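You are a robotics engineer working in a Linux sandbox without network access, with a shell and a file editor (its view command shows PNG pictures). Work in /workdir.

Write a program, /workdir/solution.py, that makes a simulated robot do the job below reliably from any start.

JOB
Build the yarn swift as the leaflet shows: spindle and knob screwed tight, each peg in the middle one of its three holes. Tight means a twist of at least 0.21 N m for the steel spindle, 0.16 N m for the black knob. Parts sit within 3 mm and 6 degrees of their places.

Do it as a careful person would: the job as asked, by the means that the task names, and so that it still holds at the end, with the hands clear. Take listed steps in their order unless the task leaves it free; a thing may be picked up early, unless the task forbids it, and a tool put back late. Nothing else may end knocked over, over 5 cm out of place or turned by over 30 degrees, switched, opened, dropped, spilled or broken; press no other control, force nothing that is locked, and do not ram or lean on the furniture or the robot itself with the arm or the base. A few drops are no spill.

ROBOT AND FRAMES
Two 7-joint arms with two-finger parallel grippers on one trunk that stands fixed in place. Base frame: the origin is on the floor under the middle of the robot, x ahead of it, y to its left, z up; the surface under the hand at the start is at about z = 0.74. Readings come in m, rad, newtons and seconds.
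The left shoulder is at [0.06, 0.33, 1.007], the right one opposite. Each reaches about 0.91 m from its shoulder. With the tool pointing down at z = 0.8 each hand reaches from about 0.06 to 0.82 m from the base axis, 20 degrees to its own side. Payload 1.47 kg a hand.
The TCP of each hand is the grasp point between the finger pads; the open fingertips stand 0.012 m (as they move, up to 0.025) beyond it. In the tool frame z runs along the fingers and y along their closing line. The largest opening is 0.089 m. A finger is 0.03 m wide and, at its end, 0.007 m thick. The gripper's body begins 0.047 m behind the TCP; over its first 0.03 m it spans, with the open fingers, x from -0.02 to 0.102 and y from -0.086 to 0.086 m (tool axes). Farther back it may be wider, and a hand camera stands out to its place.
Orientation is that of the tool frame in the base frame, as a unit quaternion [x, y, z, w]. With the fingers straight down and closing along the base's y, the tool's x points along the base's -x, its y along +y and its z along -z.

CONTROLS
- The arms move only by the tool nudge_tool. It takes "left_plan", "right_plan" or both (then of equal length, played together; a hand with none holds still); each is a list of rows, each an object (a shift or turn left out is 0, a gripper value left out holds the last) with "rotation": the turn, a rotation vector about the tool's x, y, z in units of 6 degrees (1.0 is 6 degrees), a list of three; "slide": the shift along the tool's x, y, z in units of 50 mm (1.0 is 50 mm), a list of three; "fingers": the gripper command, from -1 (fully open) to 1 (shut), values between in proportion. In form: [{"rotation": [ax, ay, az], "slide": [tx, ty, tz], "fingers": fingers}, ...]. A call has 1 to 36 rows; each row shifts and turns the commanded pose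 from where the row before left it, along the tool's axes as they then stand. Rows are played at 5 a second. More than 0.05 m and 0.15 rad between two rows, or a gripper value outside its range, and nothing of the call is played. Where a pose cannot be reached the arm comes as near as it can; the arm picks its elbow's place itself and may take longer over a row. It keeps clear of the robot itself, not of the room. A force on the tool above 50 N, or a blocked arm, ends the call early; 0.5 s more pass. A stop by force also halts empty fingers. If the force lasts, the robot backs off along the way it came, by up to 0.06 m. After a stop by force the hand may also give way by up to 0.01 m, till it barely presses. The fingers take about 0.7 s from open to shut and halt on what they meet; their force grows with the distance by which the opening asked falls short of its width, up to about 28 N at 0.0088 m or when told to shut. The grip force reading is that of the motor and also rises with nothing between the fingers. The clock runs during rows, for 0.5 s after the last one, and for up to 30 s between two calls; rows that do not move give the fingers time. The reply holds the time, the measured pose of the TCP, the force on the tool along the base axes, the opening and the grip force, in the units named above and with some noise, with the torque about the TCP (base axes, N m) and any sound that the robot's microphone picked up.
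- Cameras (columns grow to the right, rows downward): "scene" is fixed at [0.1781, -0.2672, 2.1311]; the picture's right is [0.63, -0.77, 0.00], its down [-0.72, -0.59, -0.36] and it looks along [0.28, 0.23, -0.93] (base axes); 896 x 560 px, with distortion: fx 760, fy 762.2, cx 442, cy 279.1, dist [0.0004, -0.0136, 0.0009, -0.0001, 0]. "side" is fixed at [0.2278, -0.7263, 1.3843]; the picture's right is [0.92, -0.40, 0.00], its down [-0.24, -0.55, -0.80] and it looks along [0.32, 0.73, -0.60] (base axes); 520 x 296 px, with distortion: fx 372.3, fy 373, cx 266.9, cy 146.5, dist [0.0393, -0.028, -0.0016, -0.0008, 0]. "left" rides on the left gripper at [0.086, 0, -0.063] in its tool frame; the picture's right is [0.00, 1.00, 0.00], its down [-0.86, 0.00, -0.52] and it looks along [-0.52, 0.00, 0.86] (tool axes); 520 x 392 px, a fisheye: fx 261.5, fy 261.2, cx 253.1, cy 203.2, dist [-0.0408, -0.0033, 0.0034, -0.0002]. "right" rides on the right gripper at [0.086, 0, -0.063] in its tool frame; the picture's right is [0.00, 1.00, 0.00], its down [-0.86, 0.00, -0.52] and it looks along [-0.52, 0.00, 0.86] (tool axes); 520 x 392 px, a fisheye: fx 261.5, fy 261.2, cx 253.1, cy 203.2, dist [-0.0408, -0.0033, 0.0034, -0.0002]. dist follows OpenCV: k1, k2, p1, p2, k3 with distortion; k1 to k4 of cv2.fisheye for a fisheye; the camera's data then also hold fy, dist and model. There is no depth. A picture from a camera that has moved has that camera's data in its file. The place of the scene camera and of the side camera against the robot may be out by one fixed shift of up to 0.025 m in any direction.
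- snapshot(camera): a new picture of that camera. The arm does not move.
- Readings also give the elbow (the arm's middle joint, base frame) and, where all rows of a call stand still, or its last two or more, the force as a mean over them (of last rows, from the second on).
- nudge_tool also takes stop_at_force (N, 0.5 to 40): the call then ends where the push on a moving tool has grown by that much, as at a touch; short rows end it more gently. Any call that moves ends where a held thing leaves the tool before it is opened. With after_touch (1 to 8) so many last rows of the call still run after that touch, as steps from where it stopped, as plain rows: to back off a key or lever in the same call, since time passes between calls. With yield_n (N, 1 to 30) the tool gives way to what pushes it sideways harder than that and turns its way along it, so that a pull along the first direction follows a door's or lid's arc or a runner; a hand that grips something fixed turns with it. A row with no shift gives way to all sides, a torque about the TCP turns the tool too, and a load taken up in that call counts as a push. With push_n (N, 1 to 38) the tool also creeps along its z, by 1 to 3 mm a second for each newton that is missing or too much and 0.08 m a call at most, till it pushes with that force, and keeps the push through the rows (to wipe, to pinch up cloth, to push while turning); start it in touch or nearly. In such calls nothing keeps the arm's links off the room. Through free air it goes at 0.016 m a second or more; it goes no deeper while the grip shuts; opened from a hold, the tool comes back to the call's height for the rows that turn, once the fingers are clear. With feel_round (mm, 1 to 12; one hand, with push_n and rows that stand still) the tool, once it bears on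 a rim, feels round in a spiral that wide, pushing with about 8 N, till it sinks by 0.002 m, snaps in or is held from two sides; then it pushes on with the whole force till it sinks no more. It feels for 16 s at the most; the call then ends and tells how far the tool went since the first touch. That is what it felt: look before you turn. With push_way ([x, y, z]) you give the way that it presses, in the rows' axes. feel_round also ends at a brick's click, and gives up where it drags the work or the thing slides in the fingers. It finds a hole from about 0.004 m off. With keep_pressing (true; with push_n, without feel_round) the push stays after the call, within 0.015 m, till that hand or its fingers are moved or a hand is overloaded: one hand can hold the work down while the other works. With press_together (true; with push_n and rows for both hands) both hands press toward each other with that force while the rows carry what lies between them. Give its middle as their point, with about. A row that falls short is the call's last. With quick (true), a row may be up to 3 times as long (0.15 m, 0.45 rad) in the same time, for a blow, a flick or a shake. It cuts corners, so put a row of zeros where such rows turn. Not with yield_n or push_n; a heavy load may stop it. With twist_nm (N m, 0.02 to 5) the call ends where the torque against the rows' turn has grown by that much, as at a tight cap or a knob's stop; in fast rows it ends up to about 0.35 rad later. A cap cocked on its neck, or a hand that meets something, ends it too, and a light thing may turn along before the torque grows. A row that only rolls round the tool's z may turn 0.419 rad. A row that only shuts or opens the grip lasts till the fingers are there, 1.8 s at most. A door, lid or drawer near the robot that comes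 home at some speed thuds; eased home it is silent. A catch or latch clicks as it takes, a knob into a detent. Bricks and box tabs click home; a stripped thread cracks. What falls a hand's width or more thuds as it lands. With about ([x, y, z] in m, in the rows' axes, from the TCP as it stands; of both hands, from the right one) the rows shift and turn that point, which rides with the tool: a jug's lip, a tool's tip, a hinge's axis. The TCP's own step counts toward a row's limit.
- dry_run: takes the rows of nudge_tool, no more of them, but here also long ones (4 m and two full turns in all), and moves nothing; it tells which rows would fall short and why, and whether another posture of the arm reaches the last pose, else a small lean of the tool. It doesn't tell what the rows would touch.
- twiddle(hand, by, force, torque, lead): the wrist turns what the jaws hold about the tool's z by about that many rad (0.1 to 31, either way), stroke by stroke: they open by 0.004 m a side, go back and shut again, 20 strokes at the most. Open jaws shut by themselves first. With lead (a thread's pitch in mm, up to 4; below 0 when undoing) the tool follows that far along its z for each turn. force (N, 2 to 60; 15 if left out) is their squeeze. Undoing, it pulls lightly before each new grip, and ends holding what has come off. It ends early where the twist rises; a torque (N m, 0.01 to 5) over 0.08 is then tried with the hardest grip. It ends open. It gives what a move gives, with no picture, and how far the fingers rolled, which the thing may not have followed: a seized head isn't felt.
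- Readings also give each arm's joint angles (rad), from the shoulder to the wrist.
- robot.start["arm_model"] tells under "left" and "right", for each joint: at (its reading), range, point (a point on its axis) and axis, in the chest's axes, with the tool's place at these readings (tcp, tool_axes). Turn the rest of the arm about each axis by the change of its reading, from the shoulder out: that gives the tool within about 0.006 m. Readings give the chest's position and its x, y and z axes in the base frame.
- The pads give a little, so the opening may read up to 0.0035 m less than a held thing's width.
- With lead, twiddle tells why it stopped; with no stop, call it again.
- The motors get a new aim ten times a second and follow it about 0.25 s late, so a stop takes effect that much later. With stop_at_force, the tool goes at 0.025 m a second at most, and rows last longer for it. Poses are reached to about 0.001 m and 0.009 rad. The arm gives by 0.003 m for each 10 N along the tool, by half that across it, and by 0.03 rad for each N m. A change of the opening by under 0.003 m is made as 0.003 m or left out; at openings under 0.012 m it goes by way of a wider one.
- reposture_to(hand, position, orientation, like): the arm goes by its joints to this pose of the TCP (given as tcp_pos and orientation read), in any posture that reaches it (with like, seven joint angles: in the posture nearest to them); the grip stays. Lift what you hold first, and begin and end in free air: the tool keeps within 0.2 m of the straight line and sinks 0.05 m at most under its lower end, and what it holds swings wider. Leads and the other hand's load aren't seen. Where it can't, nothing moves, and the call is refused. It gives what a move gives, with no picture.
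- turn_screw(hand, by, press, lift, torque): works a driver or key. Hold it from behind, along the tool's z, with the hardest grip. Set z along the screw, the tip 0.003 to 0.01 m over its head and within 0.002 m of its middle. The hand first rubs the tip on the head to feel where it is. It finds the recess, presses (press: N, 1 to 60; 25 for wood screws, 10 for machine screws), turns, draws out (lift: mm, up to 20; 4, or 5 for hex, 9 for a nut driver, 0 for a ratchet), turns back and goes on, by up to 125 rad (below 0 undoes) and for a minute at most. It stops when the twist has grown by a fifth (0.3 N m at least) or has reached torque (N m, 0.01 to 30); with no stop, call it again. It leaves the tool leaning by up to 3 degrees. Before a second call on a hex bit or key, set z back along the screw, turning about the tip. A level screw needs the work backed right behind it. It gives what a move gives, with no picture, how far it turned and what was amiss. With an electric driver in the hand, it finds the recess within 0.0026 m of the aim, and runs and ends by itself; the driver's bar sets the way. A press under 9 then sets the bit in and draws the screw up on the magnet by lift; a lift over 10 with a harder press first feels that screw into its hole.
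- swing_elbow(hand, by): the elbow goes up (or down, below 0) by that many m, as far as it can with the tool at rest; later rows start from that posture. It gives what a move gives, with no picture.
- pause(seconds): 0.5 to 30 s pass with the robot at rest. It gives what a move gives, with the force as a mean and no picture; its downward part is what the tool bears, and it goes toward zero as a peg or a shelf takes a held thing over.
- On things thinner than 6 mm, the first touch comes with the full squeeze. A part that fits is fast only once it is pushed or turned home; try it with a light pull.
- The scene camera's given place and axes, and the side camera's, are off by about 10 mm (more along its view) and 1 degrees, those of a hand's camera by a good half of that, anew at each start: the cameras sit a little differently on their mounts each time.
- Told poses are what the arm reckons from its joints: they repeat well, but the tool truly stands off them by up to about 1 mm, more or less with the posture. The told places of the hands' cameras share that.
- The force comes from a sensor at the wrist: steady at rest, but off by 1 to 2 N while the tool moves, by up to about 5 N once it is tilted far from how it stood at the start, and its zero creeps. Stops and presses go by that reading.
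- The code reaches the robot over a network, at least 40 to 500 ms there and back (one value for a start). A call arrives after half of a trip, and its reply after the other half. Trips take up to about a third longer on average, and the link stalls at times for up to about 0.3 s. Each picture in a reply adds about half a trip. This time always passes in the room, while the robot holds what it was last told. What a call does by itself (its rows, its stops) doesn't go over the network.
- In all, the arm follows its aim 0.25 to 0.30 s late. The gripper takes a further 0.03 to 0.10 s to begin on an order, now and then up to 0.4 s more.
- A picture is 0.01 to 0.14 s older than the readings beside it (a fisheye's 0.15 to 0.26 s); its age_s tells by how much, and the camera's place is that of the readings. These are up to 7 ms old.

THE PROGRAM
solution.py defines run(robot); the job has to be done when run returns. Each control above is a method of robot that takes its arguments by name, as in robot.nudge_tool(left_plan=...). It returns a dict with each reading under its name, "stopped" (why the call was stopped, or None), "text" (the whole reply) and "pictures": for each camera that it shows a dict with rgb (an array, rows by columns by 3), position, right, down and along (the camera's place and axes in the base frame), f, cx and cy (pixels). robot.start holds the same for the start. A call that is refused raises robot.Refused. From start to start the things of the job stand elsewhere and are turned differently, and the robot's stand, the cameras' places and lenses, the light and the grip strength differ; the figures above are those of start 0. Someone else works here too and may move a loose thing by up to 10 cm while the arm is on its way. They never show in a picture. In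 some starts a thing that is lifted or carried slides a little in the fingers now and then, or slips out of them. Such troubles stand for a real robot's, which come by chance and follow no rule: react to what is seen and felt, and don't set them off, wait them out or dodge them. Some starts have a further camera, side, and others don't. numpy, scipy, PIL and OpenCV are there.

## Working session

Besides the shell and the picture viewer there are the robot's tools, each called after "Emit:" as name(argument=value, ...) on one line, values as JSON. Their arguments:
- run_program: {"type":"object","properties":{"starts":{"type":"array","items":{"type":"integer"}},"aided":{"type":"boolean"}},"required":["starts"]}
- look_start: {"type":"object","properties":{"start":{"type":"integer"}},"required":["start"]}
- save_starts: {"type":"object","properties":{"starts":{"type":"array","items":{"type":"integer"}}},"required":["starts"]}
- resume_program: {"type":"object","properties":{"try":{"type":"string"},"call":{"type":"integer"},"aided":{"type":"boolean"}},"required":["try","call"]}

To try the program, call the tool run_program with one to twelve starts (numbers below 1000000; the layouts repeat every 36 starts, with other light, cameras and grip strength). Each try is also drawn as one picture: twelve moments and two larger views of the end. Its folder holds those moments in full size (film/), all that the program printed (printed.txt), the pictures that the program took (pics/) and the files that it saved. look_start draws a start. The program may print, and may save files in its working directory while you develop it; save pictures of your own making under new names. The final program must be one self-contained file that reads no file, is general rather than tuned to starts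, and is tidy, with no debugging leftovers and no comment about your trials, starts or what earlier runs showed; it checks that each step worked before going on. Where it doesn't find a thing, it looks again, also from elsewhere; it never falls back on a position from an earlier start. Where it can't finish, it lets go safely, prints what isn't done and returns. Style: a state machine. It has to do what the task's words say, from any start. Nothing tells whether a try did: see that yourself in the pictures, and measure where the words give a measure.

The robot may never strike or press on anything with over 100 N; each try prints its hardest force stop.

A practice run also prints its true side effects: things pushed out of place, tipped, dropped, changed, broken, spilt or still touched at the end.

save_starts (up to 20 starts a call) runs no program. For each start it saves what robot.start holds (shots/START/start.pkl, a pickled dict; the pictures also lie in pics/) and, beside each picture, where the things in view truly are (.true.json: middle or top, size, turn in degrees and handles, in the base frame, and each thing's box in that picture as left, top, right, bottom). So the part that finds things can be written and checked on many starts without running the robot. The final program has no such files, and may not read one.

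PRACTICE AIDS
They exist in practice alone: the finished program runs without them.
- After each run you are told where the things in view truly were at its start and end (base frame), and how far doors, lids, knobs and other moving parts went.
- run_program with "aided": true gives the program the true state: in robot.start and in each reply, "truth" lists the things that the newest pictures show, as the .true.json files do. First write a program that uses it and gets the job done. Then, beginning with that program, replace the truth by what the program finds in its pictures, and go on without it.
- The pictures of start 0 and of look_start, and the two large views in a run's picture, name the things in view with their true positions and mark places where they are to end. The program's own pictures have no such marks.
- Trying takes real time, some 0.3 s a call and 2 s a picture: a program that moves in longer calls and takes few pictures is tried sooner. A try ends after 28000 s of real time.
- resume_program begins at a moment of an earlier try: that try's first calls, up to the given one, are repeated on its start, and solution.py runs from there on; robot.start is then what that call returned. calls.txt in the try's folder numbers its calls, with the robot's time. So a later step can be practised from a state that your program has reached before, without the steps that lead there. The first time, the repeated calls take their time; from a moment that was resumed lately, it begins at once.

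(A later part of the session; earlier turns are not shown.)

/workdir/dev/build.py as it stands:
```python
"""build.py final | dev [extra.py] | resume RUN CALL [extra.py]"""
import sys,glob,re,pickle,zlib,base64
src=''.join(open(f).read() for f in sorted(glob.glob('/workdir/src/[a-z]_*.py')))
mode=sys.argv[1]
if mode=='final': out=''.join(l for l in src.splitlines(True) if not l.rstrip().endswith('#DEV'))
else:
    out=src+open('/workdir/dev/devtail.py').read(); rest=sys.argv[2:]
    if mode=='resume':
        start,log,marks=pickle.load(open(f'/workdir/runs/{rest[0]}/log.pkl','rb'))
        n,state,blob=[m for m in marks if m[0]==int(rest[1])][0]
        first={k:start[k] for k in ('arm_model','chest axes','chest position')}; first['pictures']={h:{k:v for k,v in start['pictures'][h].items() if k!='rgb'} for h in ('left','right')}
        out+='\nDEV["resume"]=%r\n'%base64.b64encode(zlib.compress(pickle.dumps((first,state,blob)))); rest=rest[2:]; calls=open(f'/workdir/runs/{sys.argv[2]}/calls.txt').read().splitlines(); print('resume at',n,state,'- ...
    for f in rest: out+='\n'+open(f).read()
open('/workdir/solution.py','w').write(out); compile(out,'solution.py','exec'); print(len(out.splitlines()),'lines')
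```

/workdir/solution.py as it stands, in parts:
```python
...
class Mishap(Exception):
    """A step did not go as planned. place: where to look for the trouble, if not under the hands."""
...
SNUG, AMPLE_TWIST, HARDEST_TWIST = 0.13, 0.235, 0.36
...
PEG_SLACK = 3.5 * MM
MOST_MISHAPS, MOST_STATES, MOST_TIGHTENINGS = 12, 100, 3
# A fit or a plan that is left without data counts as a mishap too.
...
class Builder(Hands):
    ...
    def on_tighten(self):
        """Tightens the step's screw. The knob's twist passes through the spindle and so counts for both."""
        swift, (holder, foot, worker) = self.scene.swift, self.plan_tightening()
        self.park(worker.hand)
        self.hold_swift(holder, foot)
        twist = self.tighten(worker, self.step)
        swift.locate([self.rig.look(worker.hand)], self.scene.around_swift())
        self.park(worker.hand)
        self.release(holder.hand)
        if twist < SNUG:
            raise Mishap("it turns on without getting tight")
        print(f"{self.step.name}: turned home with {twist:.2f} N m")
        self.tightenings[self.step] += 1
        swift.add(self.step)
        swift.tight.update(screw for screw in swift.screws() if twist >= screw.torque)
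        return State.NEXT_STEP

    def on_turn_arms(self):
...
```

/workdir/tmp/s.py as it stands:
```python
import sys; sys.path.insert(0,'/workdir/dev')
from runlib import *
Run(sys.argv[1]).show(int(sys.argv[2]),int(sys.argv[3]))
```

```bash
cd /workdir; python3 tmp/s.py 045_start106 128 146 | cut -c1-170; python3 tmp/s.py 045_start106 213 228 | cut -c1-170
```

```text
128 nudge r 16 {} t300.8 [ 538.  -121.5  825.1] F [0.3, 0.5, -0.7] M [-0.06, 0.08, 0.02] w68.1 
129 snap right
130 nudge r 15 {'stop_at_force': 4} t304.6 [ 538.2 -122.6  770.1] F [0.4, 0.2, -0.5] M [-0.02, 0.08, 0.01] w68.1 
131 nudge r 1 {} t306.3 [ 538.2 -122.6  770.2] F [0.0, -0.1, -0.1] M [-0.02, 0.19, 0.0] w38.0 
132 nudge l 20 {} t311.7 [472.7 -45.3 895.8] F [0.4, -0.1, -0.1] M [0.02, 0.05, -0.01] w51.3 
133 snap left
134 nudge l 23 {'stop_at_force': 4} t317.1 [474.7 -46.  796.3] F [0.3, -0.1, -0.1] M [0.01, 0.04, -0.01] w51.3 
135 nudge l 1 {} t318.2 [474.5 -46.1 796.4] F [-0.1, -1.2, 0.0] M [0.08, 0.0, 0.09] w29.2 
136 nudge l 21 {'twist_nm': 0.36} t324.2 [480.1 -40.8 796.5] F [-0.5, 4.4, 4.3] M [0.16, 0.09, 0.09] w28.8 
137 snap left
138 nudge l 8 {} t327.2 [474.7 -47.4 795.7] F [0.3, -0.2, 0.1] M [0.04, 0.06, 0.0] w52.0 
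139 nudge l 1 {} t328.4 [475.  -47.1 795.6] F [1.2, 1.7, 0.3] M [-0.01, 0.07, 0.01] w29.2 
140 nudge l 21 {'twist_nm': 0.36} t334.8 [480.1 -42.4 796.2] F [1.0, 4.8, 1.5] M [0.17, 0.12, 0.08] w28.8 
141 snap left
142 nudge l 8 {} t337.6 [474.5 -47.6 796. ] F [0.6, -0.1, 0.1] M [0.03, 0.08, -0.02] w52.0 
143 nudge l 1 {} t338.8 [475.  -47.2 796. ] F [1.5, 1.4, 0.5] M [0.16, 0.03, 0.01] w29.2 
144 nudge l 21 {'twist_nm': 0.36} t346.7 [479.5 -42.9 796.5] F [1.7, 5.3, 3.2] M [0.2, 0.12, 0.05] w28.8 
145 snap left
146 nudge l 8 {} t350.0 [473.9 -47.2 795.8] F [0.6, -0.1, -0.3] M [0.0, 0.05, -0.03] w52.0 
213 nudge l 29 {} t529.1 [553.4   5.8 825. ] F [0.7, -0.2, 0.3] M [0.06, 0.08, -0.05] w68.1 
214 snap left
215 nudge l 15 {'stop_at_force': 4} t532.8 [551.9   5.3 770.2] F [0.7, -0.3, 0.8] M [0.09, 0.07, -0.05] w68.1 
216 nudge l 1 {} t534.5 [551.7   5.6 769.4] F [0.8, -0.2, 0.5] M [0.11, 0.02, -0.03] w38.0 
217 nudge r 21 {} t540.1 [478.  -61.6 894.5] F [1.7, -0.2, -2.3] M [0.24, 0.17, 0.16] w52.0 
218 snap right
219 nudge r 23 {'stop_at_force': 4} t545.5 [478.9 -60.2 796. ] F [1.7, -0.3, -2.4] M [0.26, 0.16, 0.16] w52.0 
220 nudge r 1 {} t546.6 [478.8 -60.2 796.2] F [1.6, 0.0, -2.4] M [0.22, 0.17, 0.11] w28.8 
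221 nudge r 21 {'twist_nm': 0.36} t553.0 [471.2 -57.7 796.9] F [-1.7, -2.5, -1.6] M [0.17, -0.05, 0.33] w28.8 
222 snap right
223 nudge r 8 {} t555.4 [480.4 -60.2 795.5] F [1.8, -0.2, -2.3] M [0.24, 0.18, 0.17] w51.5 
224 nudge r 1 {} t556.6 [479.7 -60.  795.5] F [-0.8, 0.3, -1.7] M [0.26, 0.16, 0.16] w29.2 
225 nudge r 21 {'twist_nm': 0.36} t562.9 [472.  -57.8 795.9] F [-4.0, -1.9, -0.9] M [0.22, 0.0, 0.34] w28.8 
226 snap right
227 nudge r 8 {} t565.6 [480.8 -59.8 795.8] F [1.8, 0.1, -2.4] M [0.21, 0.17, 0.16] w51.3 
228 nudge r 1 {} t566.5 [479.9 -59.6 795.7] F [-0.9, 0.1, -1.5] M [0.18, 0.29, 0.23] w29.2 
```

```bash
cd /workdir; for d in runs/036_* runs/043_*; do echo -n "$(basename $d): "; awk '/TIGHTEN spindle/{f=1; printf "| "} /FETCH|CLEAR/{f=0} f&&$2=="grip"&&$3<31&&!g{printf "g%s ",$4; g=1} f&&$2=="torque"{printf "%s(%d) ",$3,$5} END{print ""}' $d/notes.txt | cut -c1-200; done
```

```text
036_start73: | g27.80 0.25(45) 0.29(5) 
036_start74: | g19.70 0.15(45) 0.15(45) 0.16(45) 0.18(46) 0.16(45) 0.01(45) 0.16(45) 0.08(45) 0.09(46) 0.10(45) 0.04(46) 0.08(45) 0.17(45) 0.15(45) 0.17(45) 0.13(45) | 0.16(45) 0.19(46) 0.20(46) 0.18(45) 0.12(45) 
036_start76: | g28.00 0.29(7) 0.29(4) 
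036_start77: | g20.90 0.06(45) 0.17(45) 0.14(45) 0.17(46) 0.13(45) 0.10(45) 0.17(45) 0.07(45) 0.04(45) 0.07(45) 0.09(45) 0.12(45) 0.13(45) 0.11(45) 0.21(45) 0.19(45) | 0.28(45) 0.31(45) 
036_start78: | g28.10 0.29(18) -0.00(44) 0.29(3) 
036_start80: | g27.40 0.35(45) 0.29(13) 
036_start81: | g19.40 0.22(45) 0.24(45) 0.16(46) 0.23(45) 0.23(45) 0.27(46) 
036_start82: | g20.30 0.21(45) 0.22(45) 0.23(45) 0.23(45) 0.28(45) 0.30(45) 
036_start85: | g23.20 0.40(45) 0.40(45) 
036_start86: | g26.80 0.29(9) 0.29(14) 
036_start87: | g25.90 0.15(44) 0.14(45) 0.29(4) 0.20(44) 0.29(5) 
036_start88: | g28.20 0.29(12) 0.16(45) 0.29(14) 
043_start100: | g23.60 0.29(7) 0.29(8) 
043_start89: | g28.10 0.26(45) 0.34(45) 
043_start90: | g26.90 0.29(18) 0.33(44) 
043_start91: | g27.50 0.29(9) 0.29(6) 
043_start92: | g20.80 0.19(45) 0.24(45) 0.26(45) 
043_start93: | g28.00 0.29(23) 0.29(4) 
043_start94: | g27.00 0.29(13) 0.29(21) 
043_start95: | g28.20 0.29(19) 0.29(2) 
043_start96: | g20.70 0.30(45) 0.29(19) 
043_start97: | g27.80 0.29(13) 0.27(45) 
043_start98: | g27.50 0.29(45) 0.29(5) 
043_start99: | g28.20 0.29(6) 0.29(4) 
```

```bash
cd /workdir; cat > tmp/p15.py <<'E'
import sys; sys.path.insert(0,'/workdir/dev'); from sub import *
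sub(M,'MOST_TIGHTENINGS = 12, 100, 3','MOST_TIGHTENINGS = 12, 100, 4')
sub(M,'''        if twist < SNUG:
            raise Mishap("it turns on without getting tight")
        print(f"{self.step.name}: turned home with {twist:.2f} N m")
        self.tightenings[self.step] += 1
''','''        self.tightenings[self.step] += 1
        if twist < SNUG:
            raise Mishap("the twist does not rise")
        print(f"{self.step.name}: turned home with {twist:.2f} N m")
''')
E
python3 tmp/p15.py && python3 dev/build.py final && python3 tmp/unused.py | head -4; diff tmp/final_v1.py solution.py; cp solution.py tmp/final_v2.py; grep -n "def on_next_step" -A10 solution.py
```

```text
2567 lines
never read: ['_', '__bool__']
undefined: []
long lines []
[]
2177c2177
< MOST_MISHAPS, MOST_STATES, MOST_TIGHTENINGS = 12, 100, 3
---
> MOST_MISHAPS, MOST_STATES, MOST_TIGHTENINGS = 12, 100, 4
2463a2464
>         self.tightenings[self.step] += 1
2465c2466
<             raise Mishap("it turns on without getting tight")
---
>             raise Mishap("the twist does not rise")
2467d2467
<         self.tightenings[self.step] += 1
2262:    def on_next_step(self):
2263-        scene, swift = self.scene, self.scene.swift
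2264-        screws = swift.screws()
2265-        if not swift.tight.issuperset(screws) and self.tightenings[screws[-1]] < MOST_TIGHTENINGS:
2266-            self.step = screws[-1]
2267-            if swift.fitted[self.step] > PITCH:
2268-                return State.SCREW
2269-            self.turning = wrap(self.arms_offset(), np.pi / 2) if self.step.kind == "knob" else 0.0
2270-            return State.TURN_ARMS if abs(self.turning) > 6 * DEG else State.TIGHTEN
2271-        for step, gap in swift.fitted.items():
2272-            if step.kind == "peg" and gap > PEG_SLACK and self.mishaps[step] < 4:
```

Emit:
run_program(starts=[113,114,115,116,117,118,119,120,121,122,123,124], aided=false)

```text
start 113: the program ran to its end; ended at 1090 s after 488 calls; force stops 0; side effects: none; picture: runs/046_start113/film.png
truly, at the start (base frame, m): beech foot middle [0.673, 0.071, 0.753], turned 32.0 degrees; walnut foot middle [0.649, -0.039, 0.753], turned 2.0 degrees; beech arm middle [0.391, 0.123, 0.749], turned 100.0 degrees; walnut arm middle [0.5, -0.113, 0.749], turned -86.0 degrees; wooden spacer middle [0.713, -0.096, 0.753], turned 1.0 degrees; brass bearing ring middle [0.765, -0.225, 0.744], turned -39.0 degrees; brass bearing ring middle [0.375, -0.105, 0.744], turned -168.0 degrees; wooden peg middle [0.538, 0.27, 0.798], turned 103.0 degrees; wooden peg middle [0.55, 0.222, 0.798], turned 103.0 degrees; wooden peg middle [0.587, 0.282, 0.798], turned 103.0 degrees; wooden peg middle [0.598, 0.233, 0.798], turned 103.0 degrees; steel spindle middle [0.736, 0.333, 0.751], turned 39.0 degrees; black knob middle [0.604, -0.208, 0.75], turned 50.0 degrees; peg block middle [0.593, 0.257, 0.753], turned -77.0 degrees
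truly, at the end (base frame, m): beech foot middle [0.535, -0.145, 0.753], turned -98.0 degrees; walnut foot middle [0.535, -0.145, 0.753], turned -6.0 degrees; beech arm middle [0.535, -0.145, 0.825], turned -53.0 degrees; walnut arm middle [0.535, -0.145, 0.825], turned -142.0 degrees; wooden spacer middle [0.535, -0.145, 0.795], turned -109.0 degrees; brass bearing ring middle [0.535, -0.145, 0.838], turned -27.0 degrees; brass bearing ring middle [0.535, -0.145, 0.812], turned 69.0 degrees; wooden peg middle [0.602, -0.232, 0.866], turned -98.0 degrees; wooden peg middle [0.468, -0.058, 0.866], turned 127.0 degrees; wooden peg middle [0.622, -0.077, 0.866], turned -7.0 degrees; wooden peg middle [0.449, -0.212, 0.866], turned -142.0 degrees; steel spindle middle [0.535, -0.145, 0.799], turned -66.0 degrees; black knob middle [0.535, -0.145, 0.853], turned 88.0 degrees; peg block middle [0.593, 0.258, 0.753], turned -77.0 degrees; starched round mat middle [0.625, 0.72, 0.788], turned -79.0 degrees
spindle: turned home with 0.29 N m
knob: turned home with 0.29 N m
The swift is built.

start 114: the program ran to its end; ended at 1039 s after 457 calls; force stops 0; side effects: none; picture: runs/046_start114/film.png
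truly, at the start (base frame, m): beech foot middle [0.632, 0.007, 0.753], turned -95.0 degrees; walnut foot middle [0.766, -0.107, 0.753], turned 69.0 degrees; beech arm middle [0.485, 0.183, 0.749], turned 79.0 degrees; walnut arm middle [0.532, -0.24, 0.749], turned -90.0 degrees; wooden spacer middle [0.713, -0.366, 0.753], turned -40.0 degrees; brass bearing ring middle [0.477, -0.142, 0.744], turned 94.0 degrees; brass bearing ring middle [0.595, -0.255, 0.744], turned 167.0 degrees; wooden peg middle [0.629, 0.235, 0.798], turned 80.0 degrees; wooden peg middle [0.62, 0.185, 0.798], turned 80.0 degrees; wooden peg middle [0.678, 0.226, 0.798], turned 80.0 degrees; wooden peg middle [0.669, 0.177, 0.798], turned 80.0 degrees; steel spindle middle [0.808, 0.27, 0.751], turned 29.0 degrees; black knob middle [0.747, -0.298, 0.75], turned 140.0 degrees; starched round mat middle [0.675, 0.57, 0.788], turned -79.0 degrees; drying stand middle [0.675, 0.57, 0.763], turned 90.0 degrees
truly, at the end (base frame, m): beech foot middle [0.599, -0.052, 0.753], turned -137.0 degrees; walnut foot middle [0.599, -0.052, 0.753], turned -46.0 degrees; beech arm middle [0.6, -0.052, 0.825], turned 91.0 degrees; walnut arm middle [0.6, -0.052, 0.825], turned 180.0 degrees; wooden spacer middle [0.6, -0.052, 0.795], turned -58.0 degrees; brass bearing ring middle [0.6, -0.052, 0.812], turned 14.0 degrees; brass bearing ring middle [0.6, -0.052, 0.838], turned -83.0 degrees; wooden peg middle [0.709, -0.052, 0.866], turned -61.0 degrees; wooden peg middle [0.49, -0.051, 0.866], turned 165.0 degrees; wooden peg middle [0.598, 0.058, 0.866], turned 31.0 degrees; wooden peg middle [0.602, -0.162, 0.866], turned -89.0 degrees; steel spindle middle [0.599, -0.052, 0.799], turned 4.0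 degrees; black knob middle [0.599, -0.052, 0.853], turned 176.0 degrees; starched round mat middle [0.675, 0.57, 0.788], turned -79.0 degrees; drying stand middle [0.675, 0.57, 0.763], turned 90.0 degrees
spindle: turned home with 0.29 N m
knob: turned home with 0.29 N m
The swift is built.

start 115: the program ran to its end; ended at 1137 s after 485 calls; force stops 0; side effects: none; picture: runs/046_start115/film.png
truly, at the start (base frame, m): beech foot middle [0.693, 0.115, 0.753], turned -124.0 degrees; walnut foot middle [0.653, -0.032, 0.753], turned 179.0 degrees; beech arm middle [0.434, 0.173, 0.749], turned 121.0 degrees; walnut arm middle [0.439, -0.164, 0.749], turned -113.0 degrees; wooden spacer middle [0.691, -0.215, 0.753], turned -32.0 degrees; brass bearing ring middle [0.699, -0.27, 0.744], turned 111.0 degrees; brass bearing ring middle [0.74, -0.161, 0.744], turned -74.0 degrees; wooden peg middle [0.617, 0.334, 0.798], turned 97.0 degrees; wooden peg middle [0.623, 0.285, 0.798], turned 97.0 degrees; wooden peg middle [0.666, 0.34, 0.798], turned 97.0 degrees; wooden peg middle [0.672, 0.291, 0.798], turned 97.0 degrees; steel spindle middle [0.753, 0.354, 0.799], turned 54.0 degrees; black knob middle [0.795, -0.06, 0.75], turned -139.0 degrees; peg block middle [0.669, 0.316, 0.753], turned -83.0 degrees
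truly, at the end (base frame, m): beech foot middle [0.525, -0.125, 0.753], turned 95.0 degrees; walnut foot middle [0.525, -0.125, 0.753], turned -174.0 degrees; beech arm middle [0.524, -0.125, 0.825], turned 140.0 degrees; walnut arm middle [0.525, -0.125, 0.825], turned -130.0 degrees; wooden spacer middle [0.525, -0.125, 0.795], turned -81.0 degrees; brass bearing ring middle [0.525, -0.124, 0.838], turned 55.0 degrees; brass bearing ring middle [0.525, -0.124, 0.812], turned -148.0 degrees; wooden peg middle [0.609, -0.195, 0.866], turned -100.0 degrees; wooden peg middle [0.44, -0.054, 0.866], turned 125.0 degrees; wooden peg middle [0.595, -0.04, 0.866], turned -9.0 degrees; wooden peg middle [0.454, -0.209, 0.866], turned -130.0 degrees; steel spindle middle [0.525, -0.125, 0.799], turned -164.0 degrees; black knob middle [0.525, -0.125, 0.853], turned -118.0 degrees; peg block middle [0.669, 0.316, 0.753], turned -83.0 degrees; starched round mat middle [0.675, 0.67, 0.788], turned -79.0 degrees
spindle: turned home with 0.27 N m
knob: turned home with 0.29 N m
The swift is built.

start 116: the program ran to its end; ended at 1084 s after 484 calls; force stops 0; side effects: none; picture: runs/046_start116/film.png
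truly, at the start (base frame, m): beech foot middle [0.443, 0.155, 0.753], turned 7.0 degrees; walnut foot middle [0.568, -0.15, 0.753], turned -104.0 degrees; beech arm middle [0.385, 0.052, 0.749], turned -3.0 degrees; walnut arm middle [0.495, -0.17, 0.749], turned -90.0 degrees; wooden spacer middle [0.699, -0.178, 0.753], turned 39.0 degrees; brass bearing ring middle [0.419, -0.036, 0.744], turned 120.0 degrees; brass bearing ring middle [0.662, -0.082, 0.744], turned -22.0 degrees; wooden peg middle [0.616, 0.308, 0.798], turned 89.0 degrees; wooden peg middle [0.615, 0.258, 0.798], turned 89.0 degrees; wooden peg middle [0.666, 0.307, 0.798], turned 89.0 degrees; wooden peg middle [0.665, 0.257, 0.798], turned 89.0 degrees; steel spindle middle [0.753, 0.336, 0.751], turned 83.0 degrees; black knob middle [0.646, -0.245, 0.75], turned 157.0 degrees; starched round mat middle [0.625, 0.62, 0.788], turned -79.0 degrees; drying stand middle [0.625, 0.62, 0.763], turned 90.0 degrees
truly, at the end (base frame, m): beech foot middle [0.459, -0.088, 0.753], turned 172.0 degrees; walnut foot middle [0.459, -0.088, 0.753], turned 83.0 degrees; beech arm middle [0.458, -0.088, 0.825], turned 38.0 degrees; walnut arm middle [0.458, -0.088, 0.825], turned -53.0 degrees; wooden spacer middle [0.459, -0.088, 0.795], turned -16.0 degrees; brass bearing ring middle [0.459, -0.087, 0.838], turned 105.0 degrees; brass bearing ring middle [0.459, -0.088, 0.812], turned -49.0 degrees; wooden peg middle [0.524, -0.175, 0.866], turned -115.0 degrees; wooden peg middle [0.392, 0.001, 0.866], turned 127.0 degrees; wooden peg middle [0.545, -0.019, 0.866], turned -8.0 degrees; wooden peg middle [0.371, -0.155, 0.866], turned -142.0 degrees; steel spindle middle [0.459, -0.088, 0.799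], turned -48.0 degrees; black knob middle [0.459, -0.088, 0.853], turned 76.0 degrees; starched round mat middle [0.625, 0.62, 0.788], turned -79.0 degrees; drying stand middle [0.625, 0.62, 0.763], turned 90.0 degrees; peg block middle [0.665, 0.283, 0.753], turned -91.0 degrees
spindle: turned home with 0.29 N m
knob: the knob is not where it was
knob: turned home with 0.29 N m
The swift is built.

start 117: the program ran to its end; ended at 1226 s after 518 calls; force stops 0; side effects: none; picture: runs/046_start117/film.png
truly, at the start (base frame, m): beech foot middle [0.628, 0.041, 0.753], turned 160.0 degrees; walnut foot middle [0.603, -0.167, 0.753], turned 89.0 degrees; beech arm middle [0.4, 0.124, 0.749], turned -89.0 degrees; walnut arm middle [0.534, -0.206, 0.749], turned -88.0 degrees; wooden spacer middle [0.781, -0.286, 0.753], turned 151.0 degrees; brass bearing ring middle [0.446, -0.155, 0.744], turned -46.0 degrees; brass bearing ring middle [0.73, -0.202, 0.744], turned 10.0 degrees; wooden peg middle [0.568, 0.227, 0.798], turned 100.0 degrees; wooden peg middle [0.576, 0.178, 0.798], turned 100.0 degrees; wooden peg middle [0.617, 0.236, 0.798], turned 100.0 degrees; wooden peg middle [0.626, 0.187, 0.798], turned 100.0 degrees; steel spindle middle [0.811, 0.307, 0.751], turned 150.0 degrees; black knob middle [0.739, -0.071, 0.75], turned 109.0 degrees; peg block middle [0.621, 0.211, 0.753], turned -80.0 degrees
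truly, at the end (base frame, m): beech foot middle [0.533, -0.039, 0.753], turned -137.0 degrees; walnut foot middle [0.533, -0.039, 0.753], turned -46.0 degrees; beech arm middle [0.533, -0.039, 0.825], turned -91.0 degrees; walnut arm middle [0.533, -0.039, 0.825], turned 178.0 degrees; wooden spacer middle [0.533, -0.039, 0.795], turned 141.0 degrees; brass bearing ring middle [0.533, -0.039, 0.812], turned -87.0 degrees; brass bearing ring middle [0.533, -0.039, 0.838], turned -28.0 degrees; wooden peg middle [0.644, -0.043, 0.866], turned -47.0 degrees; wooden peg middle [0.423, -0.034, 0.866], turned 162.0 degrees; wooden peg middle [0.535, 0.072, 0.866], turned 44.0 degrees; wooden peg middle [0.531, -0.149, 0.866], turned -91.0 degrees; steel spindle middle [0.533, -0.039, 0.799], turned -34.0 degrees; black knob middle [0.533, -0.039, 0.853], turned 177.0 degrees; starched round mat middle [0.675, 0.57, 0.788], turned -79.0 degrees; drying stand middle [0.675, 0.57, 0.763], turned 90.0 degrees; peg block middle [0.621, 0.211, 0.753], turned -80.0 degrees
walnut foot: the walnut foot is not where it was
spindle: turned home with 0.26 N m
lower ring: stopped in row 6 (right hand): the held thing left the tool; the commanded pose is now the measured one
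knob: turned home with 0.29 N m
The swift is built.

start 118: the program ran to its end; ended at 1236 s after 516 calls; force stops 0; side effects: none; picture: runs/046_start118/film.png
truly, at the start (base frame, m): beech foot middle [0.463, 0.349, 0.753], turned 124.0 degrees; walnut foot middle [0.779, -0.197, 0.753], turned -178.0 degrees; beech arm middle [0.394, -0.038, 0.749], turned -106.0 degrees; walnut arm middle [0.556, -0.092, 0.749], turned -97.0 degrees; wooden spacer middle [0.459, -0.285, 0.753], turned 122.0 degrees; brass bearing ring middle [0.666, -0.032, 0.744], turned -138.0 degrees; brass bearing ring middle [0.719, -0.022, 0.744], turned 56.0 degrees; wooden peg middle [0.595, 0.33, 0.798], turned 90.0 degrees; wooden peg middle [0.595, 0.28, 0.798], turned 90.0 degrees; wooden peg middle [0.645, 0.33, 0.798], turned 90.0 degrees; wooden peg middle [0.645, 0.28, 0.798], turned 90.0 degrees; steel spindle middle [0.706, 0.166, 0.751], turned 135.0 degrees; black knob middle [0.649, -0.27, 0.75], turned 8.0 degrees; peg block middle [0.645, 0.305, 0.753], turned -90.0 degrees
truly, at the end (base frame, m): beech foot middle [0.536, -0.106, 0.753], turned 58.0 degrees; walnut foot middle [0.536, -0.106, 0.753], turned 149.0 degrees; beech arm middle [0.536, -0.105, 0.825], turned 104.0 degrees; walnut arm middle [0.537, -0.105, 0.825], turned -167.0 degrees; wooden spacer middle [0.537, -0.105, 0.795], turned 108.0 degrees; brass bearing ring middle [0.537, -0.105, 0.812], turned -172.0 degrees; brass bearing ring middle [0.537, -0.105, 0.838], turned -81.0 degrees; wooden peg middle [0.562, -0.212, 0.866], turned -136.0 degrees; wooden peg middle [0.51, 0.002, 0.866], turned 89.0 degrees; wooden peg middle [0.644, -0.079, 0.866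], turned -45.0 degrees; wooden peg middle [0.43, -0.131, 0.866], turned -167.0 degrees; steel spindle middle [0.536, -0.106, 0.799], turned 3.0 degrees; black knob middle [0.536, -0.106, 0.853], turned 73.0 degrees; peg block middle [0.645, 0.305, 0.753], turned -90.0 degrees; starched round mat middle [0.625, 0.67, 0.788], turned -79.0 degrees
walnut foot: the walnut foot is not where it was
spindle: turned home with 0.29 N m
knob: turned home with 0.29 N m
The swift is built.

start 119: the program ran to its end; ended at 1103 s after 472 calls; force stops 0; side effects: none; picture: runs/046_start119/film.png
truly, at the start (base frame, m): beech foot middle [0.715, -0.003, 0.753], turned -104.0 degrees; walnut foot middle [0.602, 0.029, 0.753], turned 97.0 degrees; beech arm middle [0.423, 0.231, 0.749], turned -92.0 degrees; walnut arm middle [0.37, -0.153, 0.749], turned 67.0 degrees; wooden spacer middle [0.509, -0.093, 0.753], turned 6.0 degrees; brass bearing ring middle [0.73, -0.323, 0.744], turned 176.0 degrees; brass bearing ring middle [0.589, -0.179, 0.744], turned 125.0 degrees; wooden peg middle [0.565, 0.254, 0.798], turned 88.0 degrees; wooden peg middle [0.563, 0.204, 0.798], turned 88.0 degrees; wooden peg middle [0.615, 0.252, 0.798], turned 88.0 degrees; wooden peg middle [0.613, 0.202, 0.798], turned 88.0 degrees; steel spindle middle [0.719, 0.208, 0.751], turned 28.0 degrees; black knob middle [0.556, -0.358, 0.75], turned -168.0 degrees; peg block middle [0.614, 0.227, 0.753], turned -92.0 degrees
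truly, at the end (base frame, m): beech foot middle [0.528, -0.038, 0.753], turned -177.0 degrees; walnut foot middle [0.528, -0.038, 0.753], turned -85.0 degrees; beech arm middle [0.528, -0.038, 0.825], turned -130.0 degrees; walnut arm middle [0.528, -0.038, 0.825], turned -42.0 degrees; wooden spacer middle [0.528, -0.038, 0.795], turned -54.0 degrees; brass bearing ring middle [0.528, -0.038, 0.838], turned -167.0 degrees; brass bearing ring middle [0.528, -0.038, 0.812], turned 33.0 degrees; wooden peg middle [0.611, -0.111, 0.866], turned -101.0 degrees; wooden peg middle [0.445, 0.035, 0.866], turned 109.0 degrees; wooden peg middle [0.599, 0.046, 0.866], turned -11.0 degrees; wooden peg middle [0.457, -0.122, 0.866], turned -130.0 degrees; steel spindle middle [0.528, -0.038, 0.799], turned -64.0 degrees; black knob middle [0.528, -0.038, 0.853], turned 158.0 degrees; starched round mat middle [0.625, 0.62, 0.788], turned -79.0 degrees; peg block middle [0.614, 0.227, 0.753], turned -92.0 degrees
spindle: turned home with 0.29 N m
walnut arm: the hand touched something on its way down
knob: turned home with 0.29 N m
The swift is built.

start 120: the program ran to its end; ended at 1191 s after 469 calls; force stops 0; side effects: none; picture: runs/046_start120/film.png
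truly, at the start (base frame, m): beech foot middle [0.588, 0.072, 0.753], turned 74.0 degrees; walnut foot middle [0.622, -0.183, 0.753], turned 167.0 degrees; beech arm middle [0.489, 0.268, 0.749], turned -84.0 degrees; walnut arm middle [0.377, 0.095, 0.749], turned 79.0 degrees; wooden spacer middle [0.612, -0.288, 0.753], turned 122.0 degrees; brass bearing ring middle [0.674, -0.025, 0.744], turned -128.0 degrees; brass bearing ring middle [0.732, -0.308, 0.744], turned -172.0 degrees; wooden peg middle [0.603, 0.321, 0.798], turned 75.0 degrees; wooden peg middle [0.59, 0.272, 0.798], turned 75.0 degrees; wooden peg middle [0.651, 0.308, 0.798], turned 75.0 degrees; wooden peg middle [0.638, 0.259, 0.798], turned 75.0 degrees; steel spindle middle [0.725, 0.238, 0.799], turned 92.0 degrees; black knob middle [0.871, -0.21, 0.75], turned 19.0 degrees; starched round mat middle [0.625, 0.62, 0.788], turned -79.0 degrees; drying stand middle [0.625, 0.62, 0.763], turned 90.0 degrees; leaflet middle [0.888, 0.9, 0.873], turned -90.0 degrees
truly, at the end (base frame, m): beech foot middle [0.523, -0.03, 0.753], turned -45.0 degrees; walnut foot middle [0.523, -0.03, 0.753], turned -134.0 degrees; beech arm middle [0.523, -0.03, 0.825], turned 2.0 degrees; walnut arm middle [0.523, -0.03, 0.825], turned 90.0 degrees; wooden spacer middle [0.524, -0.03, 0.795], turned 110.0 degrees; brass bearing ring middle [0.524, -0.029, 0.812], turned -164.0 degrees; brass bearing ring middle [0.524, -0.03, 0.838], turned -126.0 degrees; wooden peg middle [0.524, -0.14, 0.866], turned -165.0 degrees; wooden peg middle [0.523, 0.08, 0.866], turned -14.0 degrees; wooden peg middle [0.633, -0.026, 0.866], turned -73.0 degrees; wooden peg middle [0.413, -0.033, 0.866], turned 61.0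 degrees; steel spindle middle [0.523, -0.03, 0.799], turned -34.0 degrees; black knob middle [0.523, -0.03, 0.853], turned 141.0 degrees; starched round mat middle [0.625, 0.62, 0.788], turned -79.0 degrees; drying stand middle [0.625, 0.62, 0.763], turned 90.0 degrees; peg block middle [0.644, 0.284, 0.753], turned -105.0 degrees
spindle: turned home with 0.29 N m
knob: turned home with 0.28 N m
The swift is built.

start 121: the program ran to its end; ended at 867 s after 338 calls; force stops 8, the hardest at 68 N; side effects: sw arm0 is still touched; sw arm1 is still touched; sw knob is still touched; picture: runs/046_start121/film.png
truly, at the start (base frame, m): beech foot middle [0.607, -0.024, 0.753], turned -62.0 degrees; walnut foot middle [0.757, -0.303, 0.753], turned -147.0 degrees; beech arm middle [0.526, 0.129, 0.749], turned -171.0 degrees; walnut arm middle [0.327, -0.101, 0.749], turned 85.0 degrees; wooden spacer middle [0.598, -0.196, 0.753], turned -3.0 degrees; brass bearing ring middle [0.679, -0.183, 0.744], turned 134.0 degrees; brass bearing ring middle [0.606, -0.277, 0.744], turned -58.0 degrees; wooden peg middle [0.571, 0.284, 0.798], turned 109.0 degrees; wooden peg middle [0.588, 0.237, 0.798], turned 109.0 degrees; wooden peg middle [0.619, 0.301, 0.798], turned 109.0 degrees; wooden peg middle [0.635, 0.253, 0.798], turned 109.0 degrees; steel spindle middle [0.791, 0.297, 0.751], turned -152.0 degrees; black knob middle [0.448, -0.197, 0.75], turned -14.0 degrees; peg block middle [0.627, 0.277, 0.753], turned -71.0 degrees
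truly, at the end (base frame, m): beech foot middle [0.382, -0.439, 0.923], turned 96.0 degrees; walnut foot middle [0.381, -0.439, 0.923], turned 6.0 degrees; beech arm middle [0.383, -0.441, 0.995], turned 28.0 degrees; walnut arm middle [0.383, -0.441, 0.995], turned -62.0 degrees; wooden spacer middle [0.382, -0.44, 0.965], turned -147.0 degrees; brass bearing ring middle [0.383, -0.44, 0.982], turned 23.0 degrees; brass bearing ring middle [0.384, -0.441, 1.008], turned -63.0 degrees; wooden peg middle [0.571, 0.284, 0.798], turned 109.0 degrees; wooden peg middle [0.588, 0.237, 0.798], turned 109.0 degrees; wooden peg middle [0.619, 0.301, 0.798], turned 109.0 degrees; wooden peg middle [0.635, 0.253, 0.798], turned 109.0 degrees; steel spindle middle [0.383, -0.44, 0.97], turned -156.0 degrees; black knob middle [0.384, -0.441, 1.028], turned -127.0 degrees; starched round mat middle [0.625, 0.62, 0.788], turned -79.0 degrees; peg block middle [0.627, 0.277, 0.753], turned -71.0 degrees; drying stand middle [0.625, 0.62, 0.763], turned 90.0 degrees
beech foot: the beech foot is not where it was
spindle: turned home with 0.29 N m
knob: the fingers did not close on the part
knob: the knob is not at its place
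knob: the knob is not where it was
knob: stopped in row 14 (right hand): the held thing left the tool; the commanded pose is now the measured one
knob: the hand touched the part that it was to take over
knob: the hand touched the part that it was to take over
knob: stopped in row 15 (right hand): the force on the tool passed its limit at 63 N (the readings are from after the stop); the commanded pose is now the measured one
knob: stopped in row 13 (right hand): the force on the tool passed its limit at 63 N (the readings are from after the stop); the commanded pose is now the measured one
knob: stopped in row 13 (right hand): the force on the tool passed its limit at 63 N (the readings are from after the stop); the commanded pose is now the measured one
knob: stopped in row 13 (right hand): the force on the tool passed its limit at 59 N (the readings are from after the stop); the commanded pose is now the measured one
knob: stopped in row 13 (right hand): the force on the tool passed its limit at 62 N (the readings are from after the stop); the commanded pose is now the measured one
knob: stopped in row 13 (right hand): the force on the tool passed its limit at 62 N (the readings are from after the stop); the commanded pose is now the measured one
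knob: stopped in row 13 (right hand): the force on the tool passed its limit at 62 N (the readings are from after the stop); the commanded pose is now the measured one
while letting go: stopped in row 4 (right hand): the force on the tool passed its limit at 68 N (the readings are from after the stop); the commanded pose is now the measured one
Not done: knob not fitted; peg 1 not fitted; peg 2 not fitted; peg 3 not fitted; peg 4 not fitted

start 122: the program ran to its end; ended at 1170 s after 496 calls; force stops 0; side effects: none; picture: runs/046_start122/film.png
truly, at the start (base frame, m): beech foot middle [0.647, -0.025, 0.753], turned -124.0 degrees; walnut foot middle [0.795, -0.276, 0.753], turned -85.0 degrees; beech arm middle [0.431, 0.123, 0.749], turned -116.0 degrees; walnut arm middle [0.569, -0.387, 0.749], turned 3.0 degrees; wooden spacer middle [0.534, -0.137, 0.753], turned -124.0 degrees; brass bearing ring middle [0.785, -0.114, 0.744], turned -66.0 degrees; brass bearing ring middle [0.723, -0.253, 0.744], turned 104.0 degrees; wooden peg middle [0.637, 0.212, 0.798], turned 79.0 degrees; wooden peg middle [0.628, 0.163, 0.798], turned 79.0 degrees; wooden peg middle [0.686, 0.203, 0.798], turned 79.0 degrees; wooden peg middle [0.677, 0.154, 0.798], turned 79.0 degrees; steel spindle middle [0.804, 0.152, 0.751], turned -42.0 degrees; black knob middle [0.595, -0.269, 0.75], turned -77.0 degrees; starched round mat middle [0.675, 0.52, 0.788], turned -79.0 degrees; drying stand middle [0.675, 0.52, 0.763], turned 90.0 degrees
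truly, at the end (base frame, m): beech foot middle [0.531, -0.06, 0.753], turned -115.0 degrees; walnut foot middle [0.531, -0.06, 0.753], turned -24.0 degrees; beech arm middle [0.531, -0.06, 0.825], turned 110.0 degrees; walnut arm middle [0.532, -0.06, 0.825], turned -160.0 degrees; wooden spacer middle [0.532, -0.06, 0.795], turned -130.0 degrees; brass bearing ring middle [0.532, -0.06, 0.812], turned -127.0 degrees; brass bearing ring middle [0.532, -0.06, 0.838], turned -87.0 degrees; wooden peg middle [0.569, -0.163, 0.866], turned -130.0 degrees; wooden peg middle [0.494, 0.043, 0.866], turned 95.0 degrees; wooden peg middle [0.636, -0.022, 0.866], turned -40.0 degrees; wooden peg middle [0.428, -0.098, 0.866], turned -161.0 degrees; steel spindle middle [0.531, -0.06, 0.799], turned -99.0 degrees; black knob middle [0.531, -0.06, 0.853], turned 20.0 degrees; starched round mat middle [0.675, 0.52, 0.788], turned -79.0 degrees; drying stand middle [0.675, 0.52, 0.763], turned 90.0 degrees
spindle: turned home with 0.29 N m
knob: turned home with 0.29 N m
The swift is built.

start 123: the program ran to its end; ended at 1131 s after 484 calls; force stops 0; side effects: none; picture: runs/046_start123/film.png
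truly, at the start (base frame, m): beech foot middle [0.712, 0.137, 0.753], turned 83.0 degrees; walnut foot middle [0.612, 0.07, 0.753], turned 109.0 degrees; beech arm middle [0.493, 0.249, 0.749], turned -89.0 degrees; walnut arm middle [0.415, 0.118, 0.749], turned -79.0 degrees; wooden spacer middle [0.739, -0.066, 0.753], turned 168.0 degrees; brass bearing ring middle [0.637, -0.323, 0.744], turned 163.0 degrees; brass bearing ring middle [0.629, -0.066, 0.744], turned 73.0 degrees; wooden peg middle [0.577, 0.354, 0.798], turned 86.0 degrees; wooden peg middle [0.574, 0.304, 0.798], turned 86.0 degrees; wooden peg middle [0.627, 0.351, 0.798], turned 86.0 degrees; wooden peg middle [0.624, 0.301, 0.798], turned 86.0 degrees; steel spindle middle [0.716, 0.419, 0.751], turned -56.0 degrees; black knob middle [0.765, -0.135, 0.75], turned -9.0 degrees; peg block middle [0.625, 0.326, 0.753], turned -94.0 degrees
truly, at the end (base frame, m): beech foot middle [0.484, -0.07, 0.753], turned 24.0 degrees; walnut foot middle [0.484, -0.07, 0.753], turned 115.0 degrees; beech arm middle [0.484, -0.071, 0.825], turned -109.0 degrees; walnut arm middle [0.484, -0.07, 0.825], turned -20.0 degrees; wooden spacer middle [0.484, -0.071, 0.795], turned 128.0 degrees; brass bearing ring middle [0.484, -0.07, 0.838], turned 111.0 degrees; brass bearing ring middle [0.484, -0.07, 0.812], turned -24.0 degrees; wooden peg middle [0.587, -0.109, 0.866], turned -81.0 degrees; wooden peg middle [0.38, -0.032, 0.866], turned 55.0 degrees; wooden peg middle [0.519, 0.034, 0.866], turned 11.0 degrees; wooden peg middle [0.448, -0.175, 0.866], turned 108.0 degrees; steel spindle middle [0.484, -0.07, 0.799], turned -13.0 degrees; black knob middle [0.484, -0.07, 0.853], turned -12.0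 degrees; peg block middle [0.625, 0.326, 0.753], turned -93.0 degrees; starched round mat middle [0.625, 0.67, 0.788], turned -79.0 degrees; drying stand middle [0.625, 0.67, 0.763], turned 90.0 degrees
spindle: turned home with 0.29 N m
knob: turned home with 0.29 N m
The swift is built.

start 124: the program ran to its end; ended at 1146 s after 468 calls; force stops 0; side effects: none; picture: runs/046_start124/film.png
truly, at the start (base frame, m): beech foot middle [0.386, 0.128, 0.753], turned -76.0 degrees; walnut foot middle [0.709, -0.142, 0.753], turned -30.0 degrees; beech arm middle [0.488, 0.271, 0.749], turned 88.0 degrees; walnut arm middle [0.422, -0.134, 0.749], turned 144.0 degrees; wooden spacer middle [0.679, 0.02, 0.753], turned -171.0 degrees; brass bearing ring middle [0.761, -0.301, 0.744], turned 118.0 degrees; brass bearing ring middle [0.676, -0.259, 0.744], turned 147.0 degrees; wooden peg middle [0.651, 0.274, 0.798], turned 128.0 degrees; wooden peg middle [0.682, 0.235, 0.798], turned 128.0 degrees; wooden peg middle [0.691, 0.305, 0.798], turned 128.0 degrees; wooden peg middle [0.722, 0.266, 0.798], turned 128.0 degrees; steel spindle middle [0.75, 0.091, 0.751], turned -57.0 degrees; black knob middle [0.574, -0.292, 0.75], turned -111.0 degrees; starched round mat middle [0.675, 0.62, 0.788], turned -79.0 degrees; drying stand middle [0.675, 0.62, 0.763], turned 90.0 degrees
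truly, at the end (base frame, m): beech foot middle [0.534, -0.029, 0.753], turned 173.0 degrees; walnut foot middle [0.534, -0.029, 0.753], turned -96.0 degrees; beech arm middle [0.534, -0.029, 0.825], turned 40.0 degrees; walnut arm middle [0.534, -0.028, 0.825], turned 128.0 degrees; wooden spacer middle [0.534, -0.029, 0.795], turned 89.0 degrees; brass bearing ring middle [0.534, -0.028, 0.838], turned 42.0 degrees; brass bearing ring middle [0.534, -0.029, 0.812], turned 64.0 degrees; wooden peg middle [0.449, -0.098, 0.866], turned -171.0 degrees; wooden peg middle [0.466, 0.058, 0.866], turned 128.0 degrees; wooden peg middle [0.619, 0.042, 0.866], turned 25.0 degrees; wooden peg middle [0.602, -0.114, 0.866], turned -51.0 degrees; steel spindle middle [0.534, -0.029, 0.799], turned -92.0 degrees; black knob middle [0.534, -0.029, 0.853], turned -124.0 degrees; starched round mat middle [0.675, 0.62, 0.788], turned -79.0 degrees; drying stand middle [0.675, 0.62, 0.763], turned 90.0 degrees
spindle: turned home with 0.29 N m
lower ring: stopped in row 4 (right hand): the held thing left the tool; the commanded pose is now the measured one
knob: turned home with 0.29 N m
The swift is built.
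```

```bash
cd /workdir; ls runs/046_start121/film; ls runs/046_start121/pics | tail -45 | tr '\n' ' '; sed -n '225,338p' runs/046_start121/calls.txt | awk '{printf "%s:%s:%s ", $1,$2,substr($4,1,4)}'
```

```text
00_0s.png
01_28s.png
02_68s.png
03_121s.png
04_156s.png
05_202s.png
06_257s.png
07_323s.png
08_408s.png
09_567s.png
10_716s.png
11_867s.png
307_left.png 311_right.json 311_right.png 313_right.json 313_right.png 319_left.json 319_left.png 320_right.json 320_right.png 328_right.json 328_right.png 330_right.json 330_right.png 333_left.json 333_left.png 334_right.json 334_right.png 341_right.json 341_right.png 343_right.json 343_right.png 348_right.json 348_right.png 350_right.json 350_right.png 354_right.json 354_right.png 356_right.json 356_right.png 360_right.json 360_right.png 362_right.json 362_right.png 366_right.json 366_right.png 368_right.json 368_right.png 373_right.json 373_right.png 375_right.json 375_right.png 379_right.json 379_right.png 381_right.json 381_right.png 225:566.8:nudg 226:572.9:nudg 227:577.1:repo 228:581.8:nudg 229:581.9:snap 230:586.0:nudg 231:590.8:nudg 232:590.9:snap 233:595.6:nudg 234:595.7:snap 235:609.9:nudg 236:615.8:nudg 237:615.8:snap 238:618.3:nudg 239:622.6:nudg 240:627.2:nudg 241:627.3:snap 242:631.6:nudg 243:631.7:snap 244:636.8:nudg 245:642.8:nudg 246:642.9:snap 247:656.5:nudg 248:662.7:nudg 249:662.9:snap 250:666.6:nudg 251:668.3:nudg 252:669.7:nudg 253:671.8:nudg 254:676.0:nudg 255:678.8:nudg 256:681.0:nudg 257:684.3:nudg 258:688.9:nudg 259:692.7:repo 260:697.1:nudg 261:697.2:snap 262:700.8:nudg 263:705.8:nudg 264:705.9:snap 265:710.6:nudg 266:716.3:nudg 267:716.3:snap 268:728.8:nudg 269:728.8:snap 270:732.7:nudg 271:734.5:nudg 272:735.9:nudg 273:737.7:nudg 274:742.9:nudg 275:743.0:snap 276:743.1:snap 277:746.9:nudg 278:749.1:nudg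 279:749.9:nudg 280:752.1:nudg 281:755.1:nudg 282:759.4:nudg 283:759.5:snap 284:764.0:nudg 285:764.1:snap 286:767.5:nudg 287:771.3:nudg 288:771.4:snap 289:771.5:snap 290:775.3:nudg 291:777.5:nudg 292:778.3:nudg 293:780.7:nudg 294:783.7:nudg 295:788.0:nudg 296:788.0:snap 297:792.6:nudg 298:792.6:snap 299:796.2:nudg 300:797.0:nudg 301:799.9:nudg 302:800.0:snap 303:804.1:nudg 304:804.1:snap 305:807.5:nudg 306:808.3:nudg 307:810.5:nudg 308:810.6:snap 309:814.7:nudg 310:814.8:snap 311:818.0:nudg 312:818.8:nudg 313:821.1:nudg 314:821.1:snap 315:825.2:nudg 316:825.3:snap 317:828.6:nudg 318:829.4:nudg 319:831.6:nudg 320:831.7:snap 321:835.8:nudg 322:835.9:snap 323:839.1:nudg 324:839.9:nudg 325:842.1:nudg 326:842.2:snap 327:846.3:nudg 328:846.4:snap 329:849.6:nudg 330:850.4:nudg 331:852.7:nudg 332:852.7:snap 333:857.0:nudg 334:857.0:snap 335:860.3:nudg 336:861.1:nudg 337:862.6:nudg 338:867.2:nudg 
```

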